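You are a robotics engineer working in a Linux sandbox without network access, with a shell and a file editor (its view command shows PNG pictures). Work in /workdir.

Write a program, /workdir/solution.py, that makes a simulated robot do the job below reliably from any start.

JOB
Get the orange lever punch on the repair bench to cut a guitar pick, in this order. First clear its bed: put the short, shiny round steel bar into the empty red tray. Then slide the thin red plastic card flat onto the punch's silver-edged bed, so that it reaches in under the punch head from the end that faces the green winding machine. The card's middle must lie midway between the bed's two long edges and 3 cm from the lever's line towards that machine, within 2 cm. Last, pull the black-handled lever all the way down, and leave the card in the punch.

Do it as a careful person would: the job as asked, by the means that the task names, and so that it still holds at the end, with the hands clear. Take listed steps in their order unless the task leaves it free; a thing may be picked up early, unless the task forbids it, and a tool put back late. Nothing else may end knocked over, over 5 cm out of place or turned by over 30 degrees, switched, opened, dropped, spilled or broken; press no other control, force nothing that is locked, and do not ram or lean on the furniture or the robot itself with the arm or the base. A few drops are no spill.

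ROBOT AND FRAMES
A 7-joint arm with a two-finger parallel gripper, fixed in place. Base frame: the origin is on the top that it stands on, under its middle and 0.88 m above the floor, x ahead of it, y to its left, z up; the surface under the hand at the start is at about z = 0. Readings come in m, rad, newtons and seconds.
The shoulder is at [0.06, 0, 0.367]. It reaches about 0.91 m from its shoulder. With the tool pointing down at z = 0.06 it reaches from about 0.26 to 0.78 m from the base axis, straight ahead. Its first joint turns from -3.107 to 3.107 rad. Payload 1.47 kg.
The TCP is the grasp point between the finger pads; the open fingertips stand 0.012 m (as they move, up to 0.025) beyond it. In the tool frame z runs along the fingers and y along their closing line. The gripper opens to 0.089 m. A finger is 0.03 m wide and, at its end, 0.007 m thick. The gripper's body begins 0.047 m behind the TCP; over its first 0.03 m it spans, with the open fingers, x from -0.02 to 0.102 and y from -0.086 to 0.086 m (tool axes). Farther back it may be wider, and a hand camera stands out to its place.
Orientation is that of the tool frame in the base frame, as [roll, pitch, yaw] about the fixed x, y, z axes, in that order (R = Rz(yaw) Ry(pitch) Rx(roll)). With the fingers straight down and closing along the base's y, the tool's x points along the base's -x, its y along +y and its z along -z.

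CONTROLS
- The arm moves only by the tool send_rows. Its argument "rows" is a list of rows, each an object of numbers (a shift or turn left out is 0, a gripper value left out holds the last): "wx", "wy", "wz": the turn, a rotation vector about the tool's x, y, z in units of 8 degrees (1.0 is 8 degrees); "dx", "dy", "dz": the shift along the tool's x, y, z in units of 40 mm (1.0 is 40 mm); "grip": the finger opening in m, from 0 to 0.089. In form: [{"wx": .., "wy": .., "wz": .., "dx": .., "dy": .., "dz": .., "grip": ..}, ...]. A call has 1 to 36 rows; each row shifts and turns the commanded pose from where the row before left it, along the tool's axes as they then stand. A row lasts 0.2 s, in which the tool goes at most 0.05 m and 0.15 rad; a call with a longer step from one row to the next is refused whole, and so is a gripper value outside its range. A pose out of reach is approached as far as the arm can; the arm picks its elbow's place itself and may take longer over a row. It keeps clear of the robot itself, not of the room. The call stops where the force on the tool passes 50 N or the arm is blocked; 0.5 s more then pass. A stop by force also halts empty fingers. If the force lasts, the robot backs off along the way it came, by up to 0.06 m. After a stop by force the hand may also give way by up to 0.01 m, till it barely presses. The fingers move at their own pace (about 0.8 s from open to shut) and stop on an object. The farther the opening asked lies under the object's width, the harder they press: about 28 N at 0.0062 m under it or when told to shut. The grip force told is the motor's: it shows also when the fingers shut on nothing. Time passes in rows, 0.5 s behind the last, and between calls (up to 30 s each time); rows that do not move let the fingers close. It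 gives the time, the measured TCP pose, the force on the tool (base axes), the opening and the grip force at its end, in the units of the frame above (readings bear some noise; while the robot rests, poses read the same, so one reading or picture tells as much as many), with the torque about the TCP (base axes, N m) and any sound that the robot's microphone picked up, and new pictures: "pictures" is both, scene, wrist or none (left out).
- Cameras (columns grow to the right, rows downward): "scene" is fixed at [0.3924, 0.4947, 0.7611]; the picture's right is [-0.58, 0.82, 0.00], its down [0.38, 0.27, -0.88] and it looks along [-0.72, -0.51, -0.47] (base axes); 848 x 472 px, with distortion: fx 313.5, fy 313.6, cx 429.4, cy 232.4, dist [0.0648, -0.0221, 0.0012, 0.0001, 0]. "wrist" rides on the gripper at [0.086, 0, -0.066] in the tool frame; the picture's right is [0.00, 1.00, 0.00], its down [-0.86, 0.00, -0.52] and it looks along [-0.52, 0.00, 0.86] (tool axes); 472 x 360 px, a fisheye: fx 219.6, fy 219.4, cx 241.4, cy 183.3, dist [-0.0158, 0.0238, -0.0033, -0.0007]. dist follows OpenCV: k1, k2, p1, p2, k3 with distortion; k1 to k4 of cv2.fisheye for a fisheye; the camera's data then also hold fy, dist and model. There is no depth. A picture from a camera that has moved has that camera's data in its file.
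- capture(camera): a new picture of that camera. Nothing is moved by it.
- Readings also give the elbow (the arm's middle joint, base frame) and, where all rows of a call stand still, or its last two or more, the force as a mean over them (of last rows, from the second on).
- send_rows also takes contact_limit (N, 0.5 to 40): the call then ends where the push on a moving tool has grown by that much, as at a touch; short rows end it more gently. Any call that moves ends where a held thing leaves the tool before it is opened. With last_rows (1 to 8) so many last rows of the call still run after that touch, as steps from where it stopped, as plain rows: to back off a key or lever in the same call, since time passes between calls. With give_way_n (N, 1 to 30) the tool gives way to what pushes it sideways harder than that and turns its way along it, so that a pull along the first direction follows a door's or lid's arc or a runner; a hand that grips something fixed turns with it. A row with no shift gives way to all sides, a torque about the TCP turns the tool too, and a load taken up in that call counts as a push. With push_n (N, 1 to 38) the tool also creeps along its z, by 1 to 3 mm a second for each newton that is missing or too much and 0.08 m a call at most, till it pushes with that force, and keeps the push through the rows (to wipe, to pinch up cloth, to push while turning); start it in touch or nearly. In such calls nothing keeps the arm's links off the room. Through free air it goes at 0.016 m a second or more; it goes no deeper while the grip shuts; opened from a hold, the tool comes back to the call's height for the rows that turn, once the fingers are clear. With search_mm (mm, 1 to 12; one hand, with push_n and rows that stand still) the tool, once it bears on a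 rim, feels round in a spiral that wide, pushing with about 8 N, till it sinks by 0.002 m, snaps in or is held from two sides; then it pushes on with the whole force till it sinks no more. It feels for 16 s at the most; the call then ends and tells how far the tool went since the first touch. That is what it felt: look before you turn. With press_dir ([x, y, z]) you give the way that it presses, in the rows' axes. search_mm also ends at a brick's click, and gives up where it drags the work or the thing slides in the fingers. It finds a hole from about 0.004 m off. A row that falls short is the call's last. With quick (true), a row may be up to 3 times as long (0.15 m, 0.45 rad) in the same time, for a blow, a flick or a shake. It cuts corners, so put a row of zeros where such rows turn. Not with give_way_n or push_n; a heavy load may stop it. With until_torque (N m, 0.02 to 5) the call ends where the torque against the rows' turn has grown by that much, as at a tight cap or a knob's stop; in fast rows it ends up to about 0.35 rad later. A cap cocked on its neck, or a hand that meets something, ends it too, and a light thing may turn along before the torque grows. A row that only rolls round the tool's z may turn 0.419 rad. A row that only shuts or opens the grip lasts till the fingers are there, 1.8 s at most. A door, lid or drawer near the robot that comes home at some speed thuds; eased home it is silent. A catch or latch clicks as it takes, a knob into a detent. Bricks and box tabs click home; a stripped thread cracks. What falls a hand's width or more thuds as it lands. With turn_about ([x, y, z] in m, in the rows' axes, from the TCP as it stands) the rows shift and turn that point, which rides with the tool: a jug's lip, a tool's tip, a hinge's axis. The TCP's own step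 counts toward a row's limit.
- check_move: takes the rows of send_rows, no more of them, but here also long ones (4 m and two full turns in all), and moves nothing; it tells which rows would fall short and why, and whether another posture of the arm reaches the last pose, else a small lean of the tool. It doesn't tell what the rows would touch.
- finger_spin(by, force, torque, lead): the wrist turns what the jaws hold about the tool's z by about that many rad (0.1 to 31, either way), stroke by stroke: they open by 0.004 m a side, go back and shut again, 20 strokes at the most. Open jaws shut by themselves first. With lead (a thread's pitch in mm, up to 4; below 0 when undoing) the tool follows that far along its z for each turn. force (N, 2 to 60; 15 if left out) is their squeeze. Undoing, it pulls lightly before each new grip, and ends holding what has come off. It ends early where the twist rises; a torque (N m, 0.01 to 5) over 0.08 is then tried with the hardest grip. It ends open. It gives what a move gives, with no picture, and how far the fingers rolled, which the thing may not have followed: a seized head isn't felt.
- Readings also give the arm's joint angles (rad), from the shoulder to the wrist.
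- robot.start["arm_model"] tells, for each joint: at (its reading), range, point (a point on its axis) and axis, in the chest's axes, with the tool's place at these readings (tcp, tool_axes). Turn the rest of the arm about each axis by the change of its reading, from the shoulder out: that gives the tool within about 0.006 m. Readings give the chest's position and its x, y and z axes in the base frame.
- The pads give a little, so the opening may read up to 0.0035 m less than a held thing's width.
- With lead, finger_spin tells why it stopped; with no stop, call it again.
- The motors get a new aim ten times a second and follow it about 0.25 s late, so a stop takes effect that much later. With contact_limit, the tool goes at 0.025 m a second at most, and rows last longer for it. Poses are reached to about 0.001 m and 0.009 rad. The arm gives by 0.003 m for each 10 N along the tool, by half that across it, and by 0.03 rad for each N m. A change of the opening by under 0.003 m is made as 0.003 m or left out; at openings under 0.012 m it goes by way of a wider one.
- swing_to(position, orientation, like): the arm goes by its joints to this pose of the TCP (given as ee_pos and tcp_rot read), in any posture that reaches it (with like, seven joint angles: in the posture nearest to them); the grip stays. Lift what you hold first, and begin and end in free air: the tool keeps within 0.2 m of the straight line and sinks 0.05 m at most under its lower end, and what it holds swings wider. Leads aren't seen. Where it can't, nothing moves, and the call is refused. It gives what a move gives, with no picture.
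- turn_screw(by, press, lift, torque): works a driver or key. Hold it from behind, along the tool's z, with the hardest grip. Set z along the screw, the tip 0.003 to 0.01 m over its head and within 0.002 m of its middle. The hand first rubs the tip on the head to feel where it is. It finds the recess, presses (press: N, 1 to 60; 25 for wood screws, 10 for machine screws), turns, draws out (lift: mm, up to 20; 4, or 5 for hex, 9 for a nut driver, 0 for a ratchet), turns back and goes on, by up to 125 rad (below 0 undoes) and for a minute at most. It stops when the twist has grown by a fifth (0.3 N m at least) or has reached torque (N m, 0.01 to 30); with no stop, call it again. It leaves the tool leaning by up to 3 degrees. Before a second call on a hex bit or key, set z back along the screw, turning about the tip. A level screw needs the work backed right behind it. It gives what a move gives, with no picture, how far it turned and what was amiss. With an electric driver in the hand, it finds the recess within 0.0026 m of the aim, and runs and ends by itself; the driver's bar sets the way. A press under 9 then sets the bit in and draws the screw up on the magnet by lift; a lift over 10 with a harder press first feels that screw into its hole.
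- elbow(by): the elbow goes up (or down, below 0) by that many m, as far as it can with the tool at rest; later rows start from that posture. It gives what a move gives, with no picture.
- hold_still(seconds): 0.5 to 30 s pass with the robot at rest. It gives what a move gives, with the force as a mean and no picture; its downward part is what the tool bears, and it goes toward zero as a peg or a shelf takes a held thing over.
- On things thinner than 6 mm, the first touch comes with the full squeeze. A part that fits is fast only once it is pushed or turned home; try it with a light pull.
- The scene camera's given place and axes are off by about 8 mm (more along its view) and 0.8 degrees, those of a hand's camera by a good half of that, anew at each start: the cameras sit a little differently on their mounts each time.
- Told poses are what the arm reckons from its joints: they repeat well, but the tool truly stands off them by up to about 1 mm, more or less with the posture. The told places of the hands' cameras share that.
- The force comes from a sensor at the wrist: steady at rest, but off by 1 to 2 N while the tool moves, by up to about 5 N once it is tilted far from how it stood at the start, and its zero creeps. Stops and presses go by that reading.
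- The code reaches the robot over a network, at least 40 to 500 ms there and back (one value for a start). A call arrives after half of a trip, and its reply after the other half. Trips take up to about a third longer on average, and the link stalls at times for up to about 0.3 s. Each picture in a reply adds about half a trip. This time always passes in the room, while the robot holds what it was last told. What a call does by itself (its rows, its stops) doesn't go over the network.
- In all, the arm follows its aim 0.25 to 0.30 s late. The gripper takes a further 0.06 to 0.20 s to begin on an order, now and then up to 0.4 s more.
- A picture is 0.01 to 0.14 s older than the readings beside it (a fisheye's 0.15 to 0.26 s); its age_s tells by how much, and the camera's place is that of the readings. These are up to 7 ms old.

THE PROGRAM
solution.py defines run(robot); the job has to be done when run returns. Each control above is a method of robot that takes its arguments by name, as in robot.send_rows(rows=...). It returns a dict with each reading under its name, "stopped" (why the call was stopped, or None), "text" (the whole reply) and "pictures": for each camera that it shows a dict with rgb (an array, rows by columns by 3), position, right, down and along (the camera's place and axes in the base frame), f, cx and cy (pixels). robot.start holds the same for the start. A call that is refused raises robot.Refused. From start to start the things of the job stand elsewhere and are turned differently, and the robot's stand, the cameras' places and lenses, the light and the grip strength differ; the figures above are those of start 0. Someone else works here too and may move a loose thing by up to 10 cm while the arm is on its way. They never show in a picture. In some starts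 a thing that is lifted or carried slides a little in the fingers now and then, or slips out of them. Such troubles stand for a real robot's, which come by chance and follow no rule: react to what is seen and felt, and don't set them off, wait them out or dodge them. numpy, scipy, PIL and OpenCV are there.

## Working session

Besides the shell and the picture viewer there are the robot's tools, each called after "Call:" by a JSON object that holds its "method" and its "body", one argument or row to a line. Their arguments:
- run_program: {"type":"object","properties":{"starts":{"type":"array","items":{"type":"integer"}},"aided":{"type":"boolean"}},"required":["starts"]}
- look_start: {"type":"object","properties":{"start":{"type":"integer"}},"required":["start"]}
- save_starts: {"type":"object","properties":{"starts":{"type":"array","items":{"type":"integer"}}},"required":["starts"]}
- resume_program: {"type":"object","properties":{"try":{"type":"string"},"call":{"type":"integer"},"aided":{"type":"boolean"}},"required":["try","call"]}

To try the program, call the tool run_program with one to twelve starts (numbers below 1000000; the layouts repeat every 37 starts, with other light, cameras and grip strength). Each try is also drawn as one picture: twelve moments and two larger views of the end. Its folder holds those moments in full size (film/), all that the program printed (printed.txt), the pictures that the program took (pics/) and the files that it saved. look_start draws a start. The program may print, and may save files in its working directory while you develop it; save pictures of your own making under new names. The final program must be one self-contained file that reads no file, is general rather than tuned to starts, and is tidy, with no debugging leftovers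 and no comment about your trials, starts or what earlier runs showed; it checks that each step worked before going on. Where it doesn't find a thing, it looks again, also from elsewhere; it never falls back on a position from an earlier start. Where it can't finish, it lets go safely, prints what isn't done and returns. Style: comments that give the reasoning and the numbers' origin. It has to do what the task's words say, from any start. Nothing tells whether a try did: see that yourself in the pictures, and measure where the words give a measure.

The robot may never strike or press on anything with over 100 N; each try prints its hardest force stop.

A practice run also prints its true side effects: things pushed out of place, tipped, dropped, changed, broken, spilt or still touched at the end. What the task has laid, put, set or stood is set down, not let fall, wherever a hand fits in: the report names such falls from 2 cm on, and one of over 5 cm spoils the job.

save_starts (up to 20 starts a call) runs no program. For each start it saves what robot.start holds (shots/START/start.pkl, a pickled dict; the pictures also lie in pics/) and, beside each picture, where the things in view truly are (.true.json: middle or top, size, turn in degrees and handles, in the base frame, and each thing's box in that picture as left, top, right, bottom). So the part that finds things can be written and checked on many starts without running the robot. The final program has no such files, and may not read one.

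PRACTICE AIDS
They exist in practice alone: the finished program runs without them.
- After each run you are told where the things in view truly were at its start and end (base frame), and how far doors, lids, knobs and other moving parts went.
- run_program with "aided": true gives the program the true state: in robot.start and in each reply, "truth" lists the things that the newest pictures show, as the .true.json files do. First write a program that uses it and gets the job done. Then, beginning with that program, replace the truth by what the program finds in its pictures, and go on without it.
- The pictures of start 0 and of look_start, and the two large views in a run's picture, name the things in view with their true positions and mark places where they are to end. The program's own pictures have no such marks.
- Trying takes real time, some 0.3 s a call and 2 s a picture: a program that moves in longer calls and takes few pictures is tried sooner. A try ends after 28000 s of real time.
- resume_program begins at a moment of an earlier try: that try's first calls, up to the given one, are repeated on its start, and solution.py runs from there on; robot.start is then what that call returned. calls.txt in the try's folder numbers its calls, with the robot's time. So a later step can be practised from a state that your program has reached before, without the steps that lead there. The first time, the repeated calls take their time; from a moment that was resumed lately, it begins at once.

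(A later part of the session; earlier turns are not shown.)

View /tmp/s3.png

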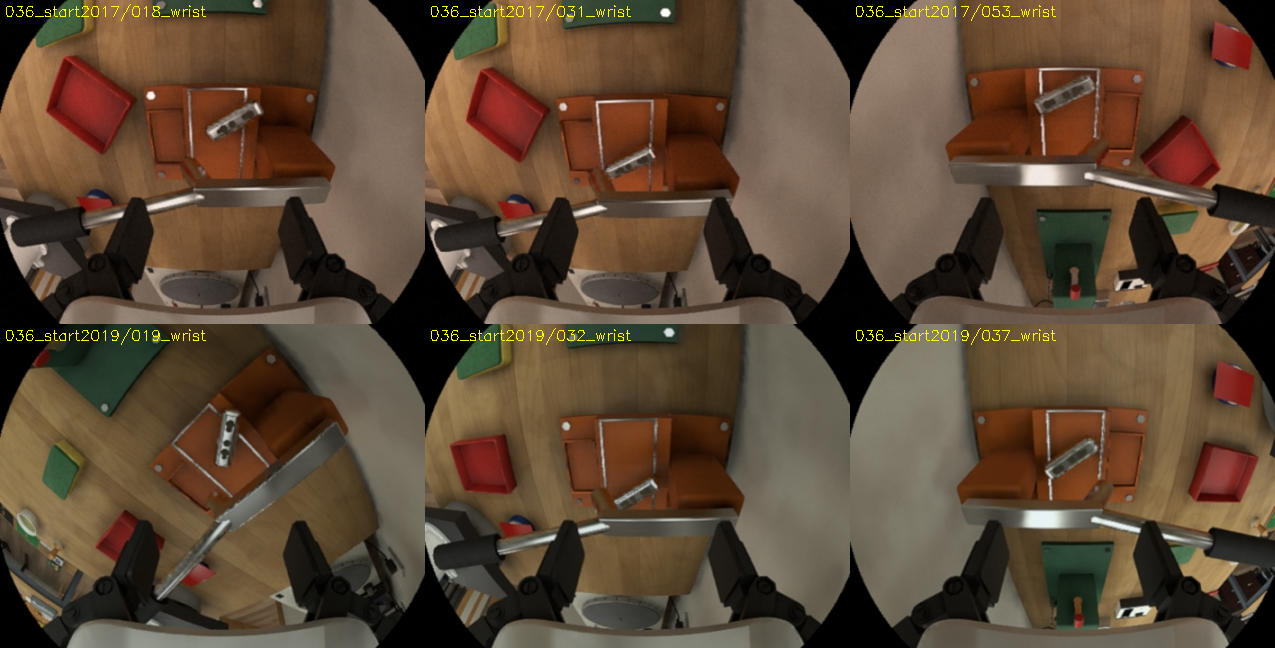

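Call:
{"method": "run_program", "body": {
  "starts": [2023,2024,2025,2026,2027,2028,2029,2030,2031,2032,2033,2046]
}}

```text
start 2023: the program ran to its end; ended at 226 s after 100 calls; force stops 0; side effects: none; picture: runs/037_start2023/film.png
truly, at the start (base frame, m): steel tone bar middle [0.29, -0.461, 0.053], turned 65.0 degrees; reject tray middle [0.453, -0.094, 0.015], turned -7.0 degrees; celluloid blank middle [0.1, -0.2, 0.022], turned -90.0 degrees; pick punch bed top [0.266, -0.44, 0.04], turned 180.0 degrees; pick punch lever middle [0.24, -0.385, 0.155], turned to -0.0 degrees (shut 0.0, open 27.0)
truly, at the end (base frame, m): steel tone bar middle [0.444, -0.097, 0.014], turned 38.0 degrees; reject tray middle [0.453, -0.094, 0.015], turned -7.0 degrees; celluloid blank middle [0.263, -0.44, 0.041], turned 0.0 degrees; pick punch bed top [0.266, -0.44, 0.04], turned 180.0 degrees; pick punch lever middle [0.24, -0.385, 0.155], turned to -0.0 degrees (shut 0.0, open 27.0); sponge middle [0.44, -0.22, 0.016]; pickup winder crank middle [0.478, -0.43, 0.122], turned to 0.0 degrees (shut 0.0, open 360.0); guitar polish tin middle [0.1, -0.201, 0.011], turned -90.0 degrees; pickup winder zero button middle [0.55, -0.387, 0.058], slid to -0.0 (shut 0.0, open 0.003); felt dauber middle [0.39, 0.045, 0.029], turned -90.0 degrees; pickup bobbin middle [0.618, -0.42, 0.1], turned to -0.0 degrees (shut 0.0, open 360.0); oil dish middle [0.5, 0.045, 0.013], turned -90.0 degrees
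truly, parts that move: pick punch lever turns from 0 (shut) to 27 (open) degrees: -0 at the start, -0 to 25.6 on the way, -0 at the end; pickup winder crank turns from 0 (shut) to 360 (open) degrees: 0 at the start, 0 to 0 on the way, 0 at the end; pickup bobbin turns from 0 (shut) to 360 (open) degrees: -0 at the start, -0 to -0 on the way, -0 at the end; pickup winder zero button slides from 0 (shut) to 3 (open) mm: -0 at the start, -0 to -0 on the way, -0 at the end; guitar tuner power switch turns from 0 (shut) to 24 (open) degrees: -0 at the start, -0 to -0 on the way, -0 at the end
Done.

start 2024: the program ran to its end; ended at 197 s after 84 calls; force stops 0; side effects: none; picture: runs/037_start2024/film.png
truly, at the start (base frame, m): steel tone bar middle [0.285, -0.44, 0.053], turned -90.0 degrees; reject tray middle [0.27, -0.22, 0.015], turned 131.0 degrees; celluloid blank middle [0.1, -0.2, 0.022], turned -90.0 degrees; pick punch bed top [0.266, -0.44, 0.04], turned -180.0 degrees; pick punch lever middle [0.24, -0.385, 0.155], turned to -0.0 degrees (shut 0.0, open 27.0)
truly, at the end (base frame, m): steel tone bar middle [0.286, -0.203, 0.014], turned -48.0 degrees; reject tray middle [0.27, -0.22, 0.015], turned 131.0 degrees; celluloid blank middle [0.262, -0.438, 0.041], turned 0.0 degrees; pick punch bed top [0.266, -0.44, 0.04], turned -180.0 degrees; pick punch lever middle [0.24, -0.385, 0.155], turned to -0.0 degrees (shut 0.0, open 27.0); sponge middle [0.44, -0.22, 0.016]; pickup winder crank middle [0.478, -0.43, 0.122], turned to 0.0 degrees (shut 0.0, open 360.0); guitar polish tin middle [0.1, -0.201, 0.011], turned -90.0 degrees; pickup winder zero button middle [0.55, -0.387, 0.058], slid to -0.0 (shut 0.0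, open 0.003); felt dauber middle [0.39, 0.045, 0.029], turned -90.0 degrees; pickup bobbin middle [0.618, -0.42, 0.1], turned to -0.0 degrees (shut 0.0, open 360.0); oil dish middle [0.5, 0.045, 0.013], turned -90.0 degrees
truly, parts that move: pick punch lever turns from 0 (shut) to 27 (open) degrees: -0 at the start, -0 to 25.6 on the way, -0 at the end; pickup winder crank turns from 0 (shut) to 360 (open) degrees: 0 at the start, 0 to 0 on the way, 0 at the end; pickup bobbin turns from 0 (shut) to 360 (open) degrees: -0 at the start, -0 to -0 on the way, -0 at the end; pickup winder zero button slides from 0 (shut) to 3 (open) mm: -0 at the start, -0 to -0 on the way, -0 at the end; guitar tuner power switch turns from 0 (shut) to 24 (open) degrees: -0 at the start, -0 to -0 on the way, -0 at the end
Done.

start 2025: the program ran to its end; ended at 203 s after 90 calls; force stops 0; side effects: none; picture: runs/037_start2025/film.png
truly, at the start (base frame, m): steel tone bar middle [0.285, -0.44, 0.053], turned -90.0 degrees; reject tray middle [0.246, -0.222, 0.015], turned 172.0 degrees; celluloid blank middle [0.1, -0.2, 0.022], turned -90.0 degrees; pick punch bed top [0.266, -0.44, 0.04], turned -180.0 degrees; pick punch lever middle [0.24, -0.385, 0.155], turned to -0.0 degrees (shut 0.0, open 27.0)
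truly, at the end (base frame, m): steel tone bar middle [0.246, -0.202, 0.014], turned -7.0 degrees; reject tray middle [0.246, -0.222, 0.015], turned 172.0 degrees; celluloid blank middle [0.262, -0.439, 0.041], turned 0.0 degrees; pick punch bed top [0.266, -0.44, 0.04], turned -180.0 degrees; pick punch lever middle [0.24, -0.385, 0.155], turned to -0.0 degrees (shut 0.0, open 27.0); sponge middle [0.44, -0.22, 0.016]; pickup winder crank middle [0.478, -0.43, 0.122], turned to 0.0 degrees (shut 0.0, open 360.0); guitar polish tin middle [0.1, -0.202, 0.011], turned -90.0 degrees; pickup winder zero button middle [0.55, -0.387, 0.058], slid to -0.0 (shut 0.0, open 0.003); felt dauber middle [0.39, 0.045, 0.029], turned -90.0 degrees; pickup bobbin middle [0.618, -0.42, 0.1], turned to -0.0 degrees (shut 0.0, open 360.0); oil dish middle [0.5, 0.045, 0.013], turned -90.0 degrees
truly, parts that move: pick punch lever turns from 0 (shut) to 27 (open) degrees: -0 at the start, -0 to 25.6 on the way, -0 at the end; pickup winder crank turns from 0 (shut) to 360 (open) degrees: 0 at the start, 0 to 0 on the way, 0 at the end; pickup winder zero button slides from 0 (shut) to 3 (open) mm: -0 at the start, -0 to -0 on the way, -0 at the end; pickup bobbin turns from 0 (shut) to 360 (open) degrees: -0 at the start, -0 to -0 on the way, -0 at the end
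Done.

start 2026: the program ran to its end; ended at 171 s after 83 calls; force stops 0; side effects: none; picture: runs/037_start2026/film.png
truly, at the start (base frame, m): steel tone bar middle [0.285, -0.44, 0.053], turned -90.0 degrees; reject tray middle [0.233, -0.251, 0.015], turned -119.0 degrees; celluloid blank middle [0.1, -0.2, 0.022], turned -90.0 degrees; pick punch bed top [0.266, -0.44, 0.04], turned 180.0 degrees; pick punch lever middle [0.24, -0.385, 0.155], turned to -0.0 degrees (shut 0.0, open 27.0)
truly, at the end (base frame, m): steel tone bar middle [0.227, -0.248, 0.014], turned -119.0 degrees; reject tray middle [0.233, -0.251, 0.015], turned -119.0 degrees; celluloid blank middle [0.26, -0.438, 0.041], turned 0.0 degrees; pick punch bed top [0.266, -0.44, 0.04], turned 180.0 degrees; pick punch lever middle [0.24, -0.385, 0.155], turned to -0.0 degrees (shut 0.0, open 27.0); sponge middle [0.44, -0.22, 0.016]; pickup winder crank middle [0.478, -0.43, 0.122], turned to 0.0 degrees (shut 0.0, open 360.0); guitar polish tin middle [0.1, -0.201, 0.011], turned -90.0 degrees; pickup winder zero button middle [0.55, -0.387, 0.058], slid to -0.0 (shut 0.0, open 0.003); felt dauber middle [0.39, 0.045, 0.029], turned -90.0 degrees; pickup bobbin middle [0.618, -0.42, 0.1], turned to -0.0 degrees (shut 0.0, open 360.0); oil dish middle [0.5, 0.045, 0.013], turned -90.0 degrees
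truly, parts that move: pick punch lever turns from 0 (shut) to 27 (open) degrees: -0 at the start, -0 to 25.6 on the way, -0 at the end; pickup winder crank turns from 0 (shut) to 360 (open) degrees: 0 at the start, 0 to 0 on the way, 0 at the end; pickup bobbin turns from 0 (shut) to 360 (open) degrees: -0 at the start, -0 to -0 on the way, -0 at the end; pickup winder zero button slides from 0 (shut) to 3 (open) mm: -0 at the start, -0 to -0 on the way, -0 at the end; guitar tuner power switch turns from 0 (shut) to 24 (open) degrees: -0 at the start, -0 to -0 on the way, -0 at the end; turntable start button slides from 0 (shut) to 3 (open) mm: -0 at the start, -0 to -0 on the way, -0 at the end
Done.

start 2027: the program ran to its end; ended at 339 s after 146 calls; force stops 0; side effects: none; picture: runs/037_start2027/film.png
truly, at the start (base frame, m): steel tone bar middle [0.176, -0.433, 0.052], turned 66.0 degrees; reject tray middle [0.258, -0.072, 0.015], turned -29.0 degrees; celluloid blank middle [0.0, -0.2, 0.022], turned -90.0 degrees; pick punch bed top [0.166, -0.44, 0.04], turned -180.0 degrees; pick punch lever middle [0.14, -0.385, 0.155], turned to -0.0 degrees (shut 0.0, open 27.0); pickup winder crank middle [0.378, -0.43, 0.122], turned to 0.0 degrees (shut 0.0, open 360.0)
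truly, at the end (base frame, m): steel tone bar middle [0.259, -0.071, 0.014], turned -29.0 degrees; reject tray middle [0.258, -0.072, 0.015], turned -29.0 degrees; celluloid blank middle [0.162, -0.442, 0.041], turned 0.0 degrees; pick punch bed top [0.166, -0.44, 0.04], turned -180.0 degrees; pick punch lever middle [0.14, -0.385, 0.155], turned to -0.0 degrees (shut 0.0, open 27.0); sponge middle [0.34, -0.22, 0.016]; pickup winder crank middle [0.378, -0.43, 0.122], turned to 0.0 degrees (shut 0.0, open 360.0); guitar polish tin middle [0.0, -0.201, 0.011], turned -90.0 degrees; pickup winder zero button middle [0.45, -0.387, 0.058], slid to -0.0 (shut 0.0, open 0.003); felt dauber middle [0.29, 0.045, 0.029], turned -90.0 degrees; pickup bobbin middle [0.518, -0.42, 0.1], turned to -0.0 degrees (shut 0.0, open 360.0); oil dish middle [0.4, 0.045, 0.013], turned -90.0 degrees
truly, parts that move: pick punch lever turns from 0 (shut) to 27 (open) degrees: -0 at the start, -0 to 25.6 on the way, -0 at the end; pickup winder crank turns from 0 (shut) to 360 (open) degrees: 0 at the start, 0 to 0 on the way, 0 at the end; pickup bobbin turns from 0 (shut) to 360 (open) degrees: -0 at the start, -0 to -0 on the way, -0 at the end; pickup winder zero button slides from 0 (shut) to 3 (open) mm: -0 at the start, -0 to -0 on the way, -0 at the end; guitar tuner power switch turns from 0 (shut) to 24 (open) degrees: -0 at the start, -0 to -0 on the way, -0 at the end; turntable start button slides from 0 (shut) to 3 (open) mm: -0 at the start, -0 to -0 on the way, -0 at the end; turntable platter turns from 0 (shut) to 360 (open) degrees: 0 at the start, 0 to 0 on the way, 0 at the end
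sliding the card into the punch: the held thing left the tool; the commanded pose is now the measured one
Done.

start 2028: the program ran to its end; ended at 175 s after 93 calls; force stops 0; side effects: none; picture: runs/037_start2028/film.png
truly, at the start (base frame, m): steel tone bar middle [0.524, -0.129, 0.053], turned 62.0 degrees; reject tray middle [0.32, 0.141, 0.015], turned 45.0 degrees; celluloid blank middle [0.212, -0.071, 0.022], turned -45.0 degrees; pick punch bed top [0.499, -0.123, 0.04], turned -135.0 degrees; pick punch lever middle [0.442, -0.103, 0.155], turned to -0.0 degrees (shut 0.0, open 27.0); pickup winder crank middle [0.642, 0.034, 0.122], turned to 0.0 degrees (shut 0.0, open 360.0)
truly, at the end (base frame, m): steel tone bar middle [0.315, 0.141, 0.014], turned 45.0 degrees; reject tray middle [0.32, 0.141, 0.015], turned 45.0 degrees; celluloid blank middle [0.496, -0.124, 0.041], turned 45.0 degrees; pick punch bed top [0.499, -0.123, 0.04], turned -135.0 degrees; pick punch lever middle [0.442, -0.103, 0.155], turned to -0.0 degrees (shut 0.0, open 27.0); sponge middle [0.467, 0.156, 0.016]; pickup winder crank middle [0.642, 0.034, 0.122], turned to 0.0 degrees (shut 0.0, open 360.0); guitar polish tin middle [0.214, -0.073, 0.011], turned -45.0 degrees; pickup winder zero button middle [0.662, 0.116, 0.058], slid to -0.0 (shut 0.0, open 0.003); felt dauber middle [0.244, 0.308, 0.029], turned -45.0 degrees; pickup bobbin middle [0.734, 0.14, 0.1], turned to -0.0 degrees (shut 0.0, open 360.0); oil dish middle [0.322, 0.386, 0.013], turned -45.0 degrees
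truly, parts that move: pick punch lever turns from 0 (shut) to 27 (open) degrees: -0 at the start, -0 to 25.6 on the way, -0 at the end; pickup winder crank turns from 0 (shut) to 360 (open) degrees: 0 at the start, 0 to 0 on the way, 0 at the end; pickup winder zero button slides from 0 (shut) to 3 (open) mm: -0 at the start, -0 to -0 on the way, -0 at the end; pickup bobbin turns from 0 (shut) to 360 (open) degrees: -0 at the start, -0 to -0 on the way, -0 at the end; turntable start button slides from 0 (shut) to 3 (open) mm: -0 at the start, -0 to -0 on the way, -0 at the end
Done.

start 2029: the program ran to its end; ended at 167 s after 83 calls; force stops 0; side effects: none; picture: runs/037_start2029/film.png
truly, at the start (base frame, m): steel tone bar middle [0.285, -0.44, 0.053], turned -90.0 degrees; reject tray middle [0.238, -0.249, 0.015], turned 146.0 degrees; celluloid blank middle [0.1, -0.2, 0.022], turned -90.0 degrees; pick punch bed top [0.266, -0.44, 0.04], turned -180.0 degrees; pick punch lever middle [0.24, -0.385, 0.155], turned to -0.0 degrees (shut 0.0, open 27.0); pickup winder crank middle [0.478, -0.43, 0.122], turned to 0.0 degrees (shut 0.0, open 360.0)
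truly, at the end (base frame, m): steel tone bar middle [0.241, -0.244, 0.014], turned -34.0 degrees; reject tray middle [0.238, -0.249, 0.015], turned 146.0 degrees; celluloid blank middle [0.26, -0.441, 0.041], turned 0.0 degrees; pick punch bed top [0.266, -0.44, 0.04], turned -180.0 degrees; pick punch lever middle [0.24, -0.385, 0.155], turned to -0.0 degrees (shut 0.0, open 27.0); sponge middle [0.44, -0.22, 0.016]; pickup winder crank middle [0.478, -0.43, 0.122], turned to 0.0 degrees (shut 0.0, open 360.0); guitar polish tin middle [0.1, -0.201, 0.011], turned -90.0 degrees; pickup winder zero button middle [0.55, -0.387, 0.058], slid to -0.0 (shut 0.0, open 0.003); felt dauber middle [0.39, 0.045, 0.029], turned -90.0 degrees; pickup bobbin middle [0.618, -0.42, 0.1], turned to -0.0 degrees (shut 0.0, open 360.0); oil dish middle [0.5, 0.045, 0.013], turned -90.0 degrees
truly, parts that move: pick punch lever turns from 0 (shut) to 27 (open) degrees: -0 at the start, -0 to 25.6 on the way, -0 at the end; pickup winder crank turns from 0 (shut) to 360 (open) degrees: 0 at the start, 0 to 0 on the way, 0 at the end; pickup bobbin turns from 0 (shut) to 360 (open) degrees: -0 at the start, -0 to -0 on the way, -0 at the end; pickup winder zero button slides from 0 (shut) to 3 (open) mm: -0 at the start, -0 to -0 on the way, -0 at the end; guitar tuner power switch turns from 0 (shut) to 24 (open) degrees: -0 at the start, -0 to -0 on the way, -0 at the end; turntable start button slides from 0 (shut) to 3 (open) mm: -0 at the start, -0 to -0 on the way, -0 at the end
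Done.

start 2030: the program ran to its end; ended at 183 s after 81 calls; force stops 0; side effects: none; picture: runs/037_start2030/film.png
truly, at the start (base frame, m): steel tone bar middle [0.285, -0.44, 0.053], turned -90.0 degrees; reject tray middle [0.482, -0.08, 0.015], turned 94.0 degrees; celluloid blank middle [0.1, -0.2, 0.022], turned -90.0 degrees; pick punch bed top [0.266, -0.44, 0.04], turned 180.0 degrees; pick punch lever middle [0.24, -0.385, 0.155], turned to -0.0 degrees (shut 0.0, open 27.0); pickup winder crank middle [0.478, -0.43, 0.122], turned to 0.0 degrees (shut 0.0, open 360.0); sponge middle [0.44, -0.22, 0.016]; pickup bobbin middle [0.618, -0.42, 0.1], turned to -0.0 degrees (shut 0.0, open 360.0)
truly, at the end (base frame, m): steel tone bar middle [0.486, -0.081, 0.014], turned -86.0 degrees; reject tray middle [0.482, -0.08, 0.015], turned 94.0 degrees; celluloid blank middle [0.264, -0.438, 0.041], turned -1.0 degrees; pick punch bed top [0.266, -0.44, 0.04], turned 180.0 degrees; pick punch lever middle [0.24, -0.385, 0.155], turned to -0.0 degrees (shut 0.0, open 27.0); sponge middle [0.44, -0.22, 0.016]; pickup winder crank middle [0.478, -0.43, 0.122], turned to 0.0 degrees (shut 0.0, open 360.0); guitar polish tin middle [0.1, -0.201, 0.011], turned -90.0 degrees; pickup winder zero button middle [0.55, -0.387, 0.058], slid to -0.0 (shut 0.0, open 0.003); felt dauber middle [0.39, 0.045, 0.029], turned -90.0 degrees; pickup bobbin middle [0.618, -0.42, 0.1], turned to -0.0 degrees (shut 0.0, open 360.0); oil dish middle [0.5, 0.045, 0.013], turned -90.0 degrees
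truly, parts that move: pick punch lever turns from 0 (shut) to 27 (open) degrees: -0 at the start, -0 to 25.6 on the way, -0 at the end; pickup winder crank turns from 0 (shut) to 360 (open) degrees: 0 at the start, 0 to 0 on the way, 0 at the end; pickup bobbin turns from 0 (shut) to 360 (open) degrees: -0 at the start, -0 to -0 on the way, -0 at the end; pickup winder zero button slides from 0 (shut) to 3 (open) mm: -0 at the start, -0 to -0 on the way, -0 at the end; guitar tuner power switch turns from 0 (shut) to 24 (open) degrees: -0 at the start, -0 to -0 on the way, -0 at the end; turntable start button slides from 0 (shut) to 3 (open) mm: -0 at the start, -0 to -0 on the way, -0 at the end
Done.

start 2031: the program ran to its end; ended at 206 s after 104 calls; force stops 0; side effects: none; picture: runs/037_start2031/film.png
truly, at the start (base frame, m): steel tone bar middle [0.527, -0.122, 0.052], turned -7.0 degrees; reject tray middle [0.272, 0.127, 0.015], turned -48.0 degrees; celluloid blank middle [0.212, -0.071, 0.022], turned -45.0 degrees; pick punch bed top [0.499, -0.123, 0.04], turned -135.0 degrees; pick punch lever middle [0.442, -0.103, 0.155], turned to -0.0 degrees (shut 0.0, open 27.0)
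truly, at the end (base frame, m): steel tone bar middle [0.27, 0.129, 0.014], turned 146.0 degrees; reject tray middle [0.271, 0.126, 0.015], turned -48.0 degrees; celluloid blank middle [0.498, -0.125, 0.041], turned 45.0 degrees; pick punch bed top [0.499, -0.123, 0.04], turned -135.0 degrees; pick punch lever middle [0.442, -0.103, 0.155], turned to -0.0 degrees (shut 0.0, open 27.0); sponge middle [0.467, 0.156, 0.016]; pickup winder crank middle [0.642, 0.034, 0.122], turned to 0.0 degrees (shut 0.0, open 360.0); guitar polish tin middle [0.213, -0.071, 0.011], turned -45.0 degrees; pickup winder zero button middle [0.662, 0.116, 0.058], slid to -0.0 (shut 0.0, open 0.003); felt dauber middle [0.244, 0.308, 0.029], turned -45.0 degrees; pickup bobbin middle [0.734, 0.14, 0.1], turned to -0.0 degrees (shut 0.0, open 360.0); oil dish middle [0.322, 0.386, 0.013], turned -45.0 degrees
truly, parts that move: pick punch lever turns from 0 (shut) to 27 (open) degrees: -0 at the start, -0 to 25.6 on the way, -0 at the end; pickup winder crank turns from 0 (shut) to 360 (open) degrees: 0 at the start, 0 to 0 on the way, 0 at the end; pickup winder zero button slides from 0 (shut) to 3 (open) mm: -0 at the start, -0 to -0 on the way, -0 at the end; pickup bobbin turns from 0 (shut) to 360 (open) degrees: -0 at the start, -0 to -0 on the way, -0 at the end; guitar tuner power switch turns from 0 (shut) to 24 (open) degrees: -0 at the start, -0 to -0 on the way, -0 at the end; ultrasonic bath stop button slides from 0 (shut) to 3 (open) mm: -0 at the start, -0 to -0 on the way, -0 at the end; turntable start button slides from 0 (shut) to 3 (open) mm: -0 at the start, -0 to -0 on the way, -0 at the end
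Done.

start 2032: the program ran to its end; ended at 179 s after 86 calls; force stops 0; side effects: none; picture: runs/037_start2032/film.png
truly, at the start (base frame, m): steel tone bar middle [0.513, -0.109, 0.053], turned -45.0 degrees; reject tray middle [0.329, 0.004, 0.015], turned 77.0 degrees; celluloid blank middle [0.212, -0.071, 0.022], turned -45.0 degrees; pick punch bed top [0.499, -0.123, 0.04], turned -135.0 degrees; pick punch lever middle [0.442, -0.103, 0.155], turned to -0.0 degrees (shut 0.0, open 27.0)
truly, at the end (base frame, m): steel tone bar middle [0.328, 0.004, 0.014], turned 62.0 degrees; reject tray middle [0.329, 0.004, 0.015], turned 77.0 degrees; celluloid blank middle [0.495, -0.128, 0.041], turned 45.0 degrees; pick punch bed top [0.499, -0.123, 0.04], turned -135.0 degrees; pick punch lever middle [0.442, -0.103, 0.155], turned to -0.0 degrees (shut 0.0, open 27.0); sponge middle [0.467, 0.156, 0.016]; pickup winder crank middle [0.642, 0.034, 0.122], turned to 0.0 degrees (shut 0.0, open 360.0); guitar polish tin middle [0.213, -0.071, 0.011], turned -45.0 degrees; pickup winder zero button middle [0.662, 0.116, 0.058], slid to -0.0 (shut 0.0, open 0.003); felt dauber middle [0.244, 0.308, 0.029], turned -45.0 degrees; pickup bobbin middle [0.734, 0.14, 0.1], turned to -0.0 degrees (shut 0.0, open 360.0); oil dish middle [0.322, 0.386, 0.013], turned -45.0 degrees
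truly, parts that move: pick punch lever turns from 0 (shut) to 27 (open) degrees: -0 at the start, -0 to 25.6 on the way, -0 at the end; pickup winder crank turns from 0 (shut) to 360 (open) degrees: 0 at the start, 0 to 0 on the way, 0 at the end; pickup winder zero button slides from 0 (shut) to 3 (open) mm: -0 at the start, -0 to -0 on the way, -0 at the end; pickup bobbin turns from 0 (shut) to 360 (open) degrees: -0 at the start, -0 to -0 on the way, -0 at the end; guitar tuner power switch turns from 0 (shut) to 24 (open) degrees: -0 at the start, -0 to -0 on the way, -0 at the end; turntable start button slides from 0 (shut) to 3 (open) mm: -0 at the start, -0 to -0 on the way, -0 at the end
Done.

start 2033: the program ran to its end; ended at 201 s after 90 calls; force stops 0; side effects: none; picture: runs/037_start2033/film.png
truly, at the start (base frame, m): steel tone bar middle [0.186, -0.432, 0.052], turned -177.0 degrees; reject tray middle [0.141, -0.238, 0.015], turned -108.0 degrees; celluloid blank middle [0.0, -0.2, 0.022], turned -90.0 degrees; pick punch bed top [0.166, -0.44, 0.04], turned 180.0 degrees; pick punch lever middle [0.14, -0.385, 0.155], turned to -0.0 degrees (shut 0.0, open 27.0); pickup winder crank middle [0.378, -0.43, 0.122], turned to 0.0 degrees (shut 0.0, open 360.0); pickup bobbin middle [0.518, -0.42, 0.1], turned to -0.0 degrees (shut 0.0, open 360.0); sponge middle [0.34, -0.22, 0.016]
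truly, at the end (base frame, m): steel tone bar middle [0.144, -0.236, 0.014], turned 132.0 degrees; reject tray middle [0.145, -0.235, 0.015], turned -108.0 degrees; celluloid blank middle [0.163, -0.441, 0.041], turned 0.0 degrees; pick punch bed top [0.166, -0.44, 0.04], turned 180.0 degrees; pick punch lever middle [0.14, -0.385, 0.155], turned to -0.0 degrees (shut 0.0, open 27.0); sponge middle [0.34, -0.22, 0.016]; pickup winder crank middle [0.378, -0.43, 0.122], turned to 0.0 degrees (shut 0.0, open 360.0); guitar polish tin middle [0.0, -0.201, 0.011], turned -90.0 degrees; pickup winder zero button middle [0.45, -0.387, 0.058], slid to -0.0 (shut 0.0, open 0.003); felt dauber middle [0.29, 0.045, 0.029], turned -90.0 degrees; pickup bobbin middle [0.518, -0.42, 0.1], turned to -0.0 degrees (shut 0.0, open 360.0); oil dish middle [0.4, 0.045, 0.013], turned -90.0 degrees
truly, parts that move: pick punch lever turns from 0 (shut) to 27 (open) degrees: -0 at the start, -0 to 25.6 on the way, -0 at the end; pickup winder crank turns from 0 (shut) to 360 (open) degrees: 0 at the start, 0 to 0 on the way, 0 at the end; pickup bobbin turns from 0 (shut) to 360 (open) degrees: -0 at the start, -0 to -0 on the way, -0 at the end; pickup winder zero button slides from 0 (shut) to 3 (open) mm: -0 at the start, -0 to -0 on the way, -0 at the end; guitar tuner power switch turns from 0 (shut) to 24 (open) degrees: -0 at the start, -0 to -0 on the way, -0 at the end; turntable start button slides from 0 (shut) to 3 (open) mm: -0 at the start, -0 to -0 on the way, -0 at the end
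Done.

start 2046: the program ran to its end; ended at 187 s after 96 calls; force stops 0; side effects: none; picture: runs/037_start2046/film.png
truly, at the start (base frame, m): steel tone bar middle [0.428, 0.274, 0.052], turned -126.0 degrees; reject tray middle [0.278, 0.256, 0.015], turned 95.0 degrees; celluloid blank middle [0.2, 0.1, 0.022], turned 0.0 degrees; pick punch bed top [0.44, 0.266, 0.04], turned -90.0 degrees; pick punch lever middle [0.385, 0.24, 0.155], turned to -0.0 degrees (shut 0.0, open 27.0); vinyl record middle [0.44, -0.24, 0.394], turned 0.0 degrees; empty record sleeve middle [0.44, -0.24, 0.392], turned 0.0 degrees
truly, at the end (base frame, m): steel tone bar middle [0.277, 0.259, 0.014], turned -40.0 degrees; reject tray middle [0.28, 0.259, 0.015], turned 93.0 degrees; celluloid blank middle [0.442, 0.264, 0.041], turned 90.0 degrees; pick punch bed top [0.44, 0.266, 0.04], turned -90.0 degrees; pick punch lever middle [0.385, 0.24, 0.155], turned to -0.0 degrees (shut 0.0, open 27.0); sponge middle [0.22, 0.44, 0.016]; pickup winder crank middle [0.43, 0.478, 0.122], turned to 0.0 degrees (shut 0.0, open 360.0); guitar polish tin middle [0.201, 0.1, 0.011], turned 0.0 degrees; pickup winder zero button middle [0.387, 0.55, 0.058], slid to -0.0 (shut 0.0, open 0.003); felt dauber middle [-0.045, 0.39, 0.029], turned 0.0 degrees; pickup bobbin middle [0.42, 0.618, 0.1], turned to -0.0 degrees (shut 0.0, open 360.0); oil dish middle [-0.045, 0.5, 0.013], turned 0.0 degrees
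truly, parts that move: pick punch lever turns from 0 (shut) to 27 (open) degrees: -0 at the start, -0 to 25.6 on the way, -0 at the end; pickup winder crank turns from 0 (shut) to 360 (open) degrees: 0 at the start, 0 to 0 on the way, 0 at the end; pickup bobbin turns from 0 (shut) to 360 (open) degrees: -0 at the start, -0 to -0 on the way, -0 at the end; pickup winder zero button slides from 0 (shut) to 3 (open) mm: -0 at the start, -0 to -0 on the way, -0 at the end; turntable start button slides from 0 (shut) to 3 (open) mm: -0 at the start, -0 to -0 on the way, -0 at the end
Done.
```

View /workdir/runs/037_start2027/film.png

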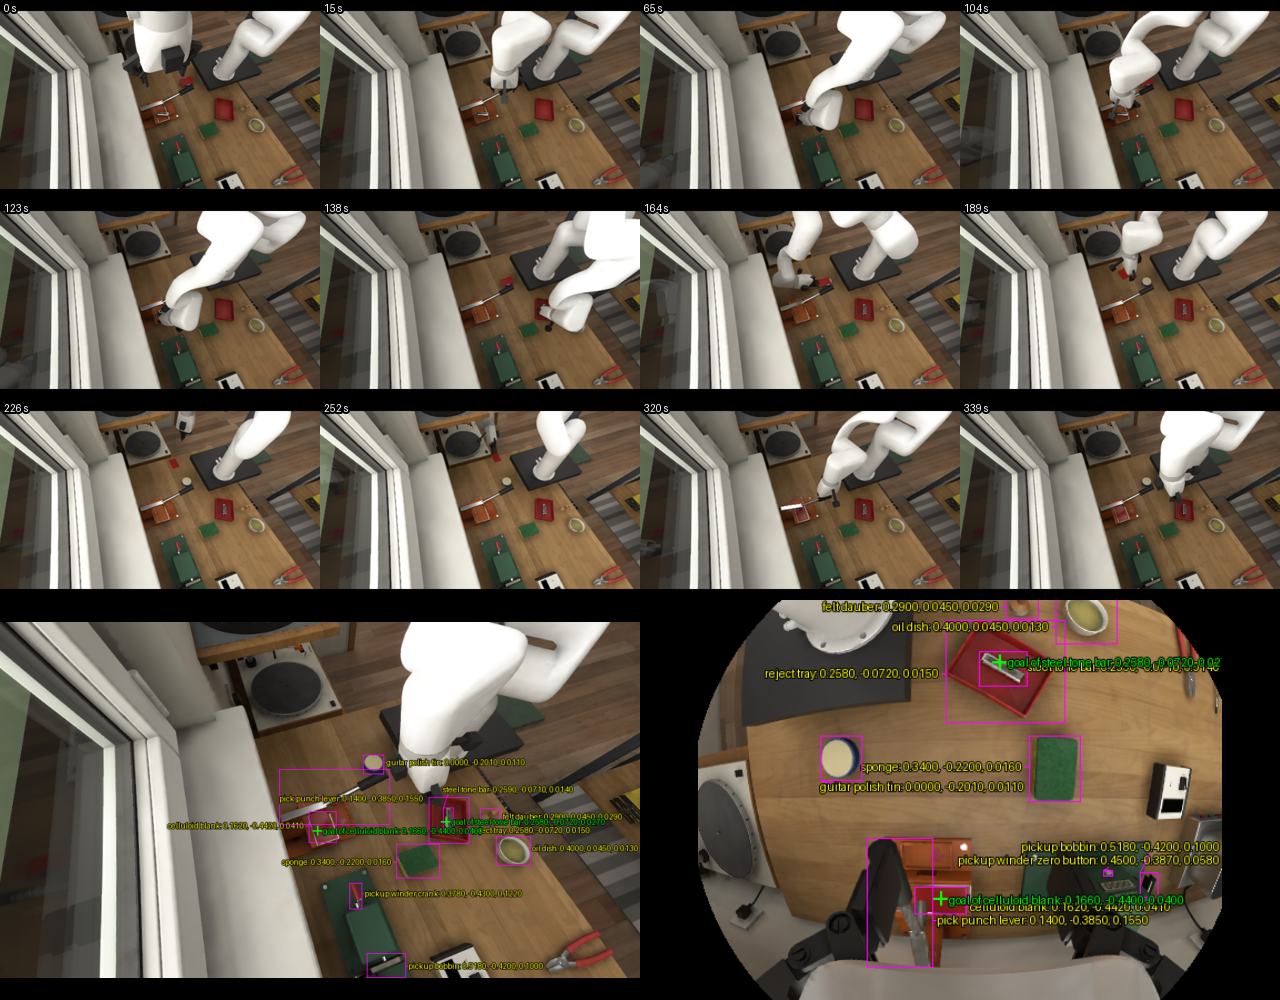

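```bash
cd /workdir && md5sum solution.py runs/036_start2011/solution.py runs/037_start2046/solution.py; grep -n "open(\|truth\|LOG\|TEST" solution.py | wc -l; grep -hv "^Done\|^$" runs/03[67]_*/printed.txt | cut -c1-80 | sort | uniq -c
```

```text
ad303805dd11eca3e9b4feb25a319dda  solution.py
ad303805dd11eca3e9b4feb25a319dda  runs/036_start2011/solution.py
ad303805dd11eca3e9b4feb25a319dda  runs/037_start2046/solution.py
0
      2 putting the bar into the tray: the fingers found nothing to slide
      1 sliding the card into the punch: the held thing left the tool; the commanded pos
```

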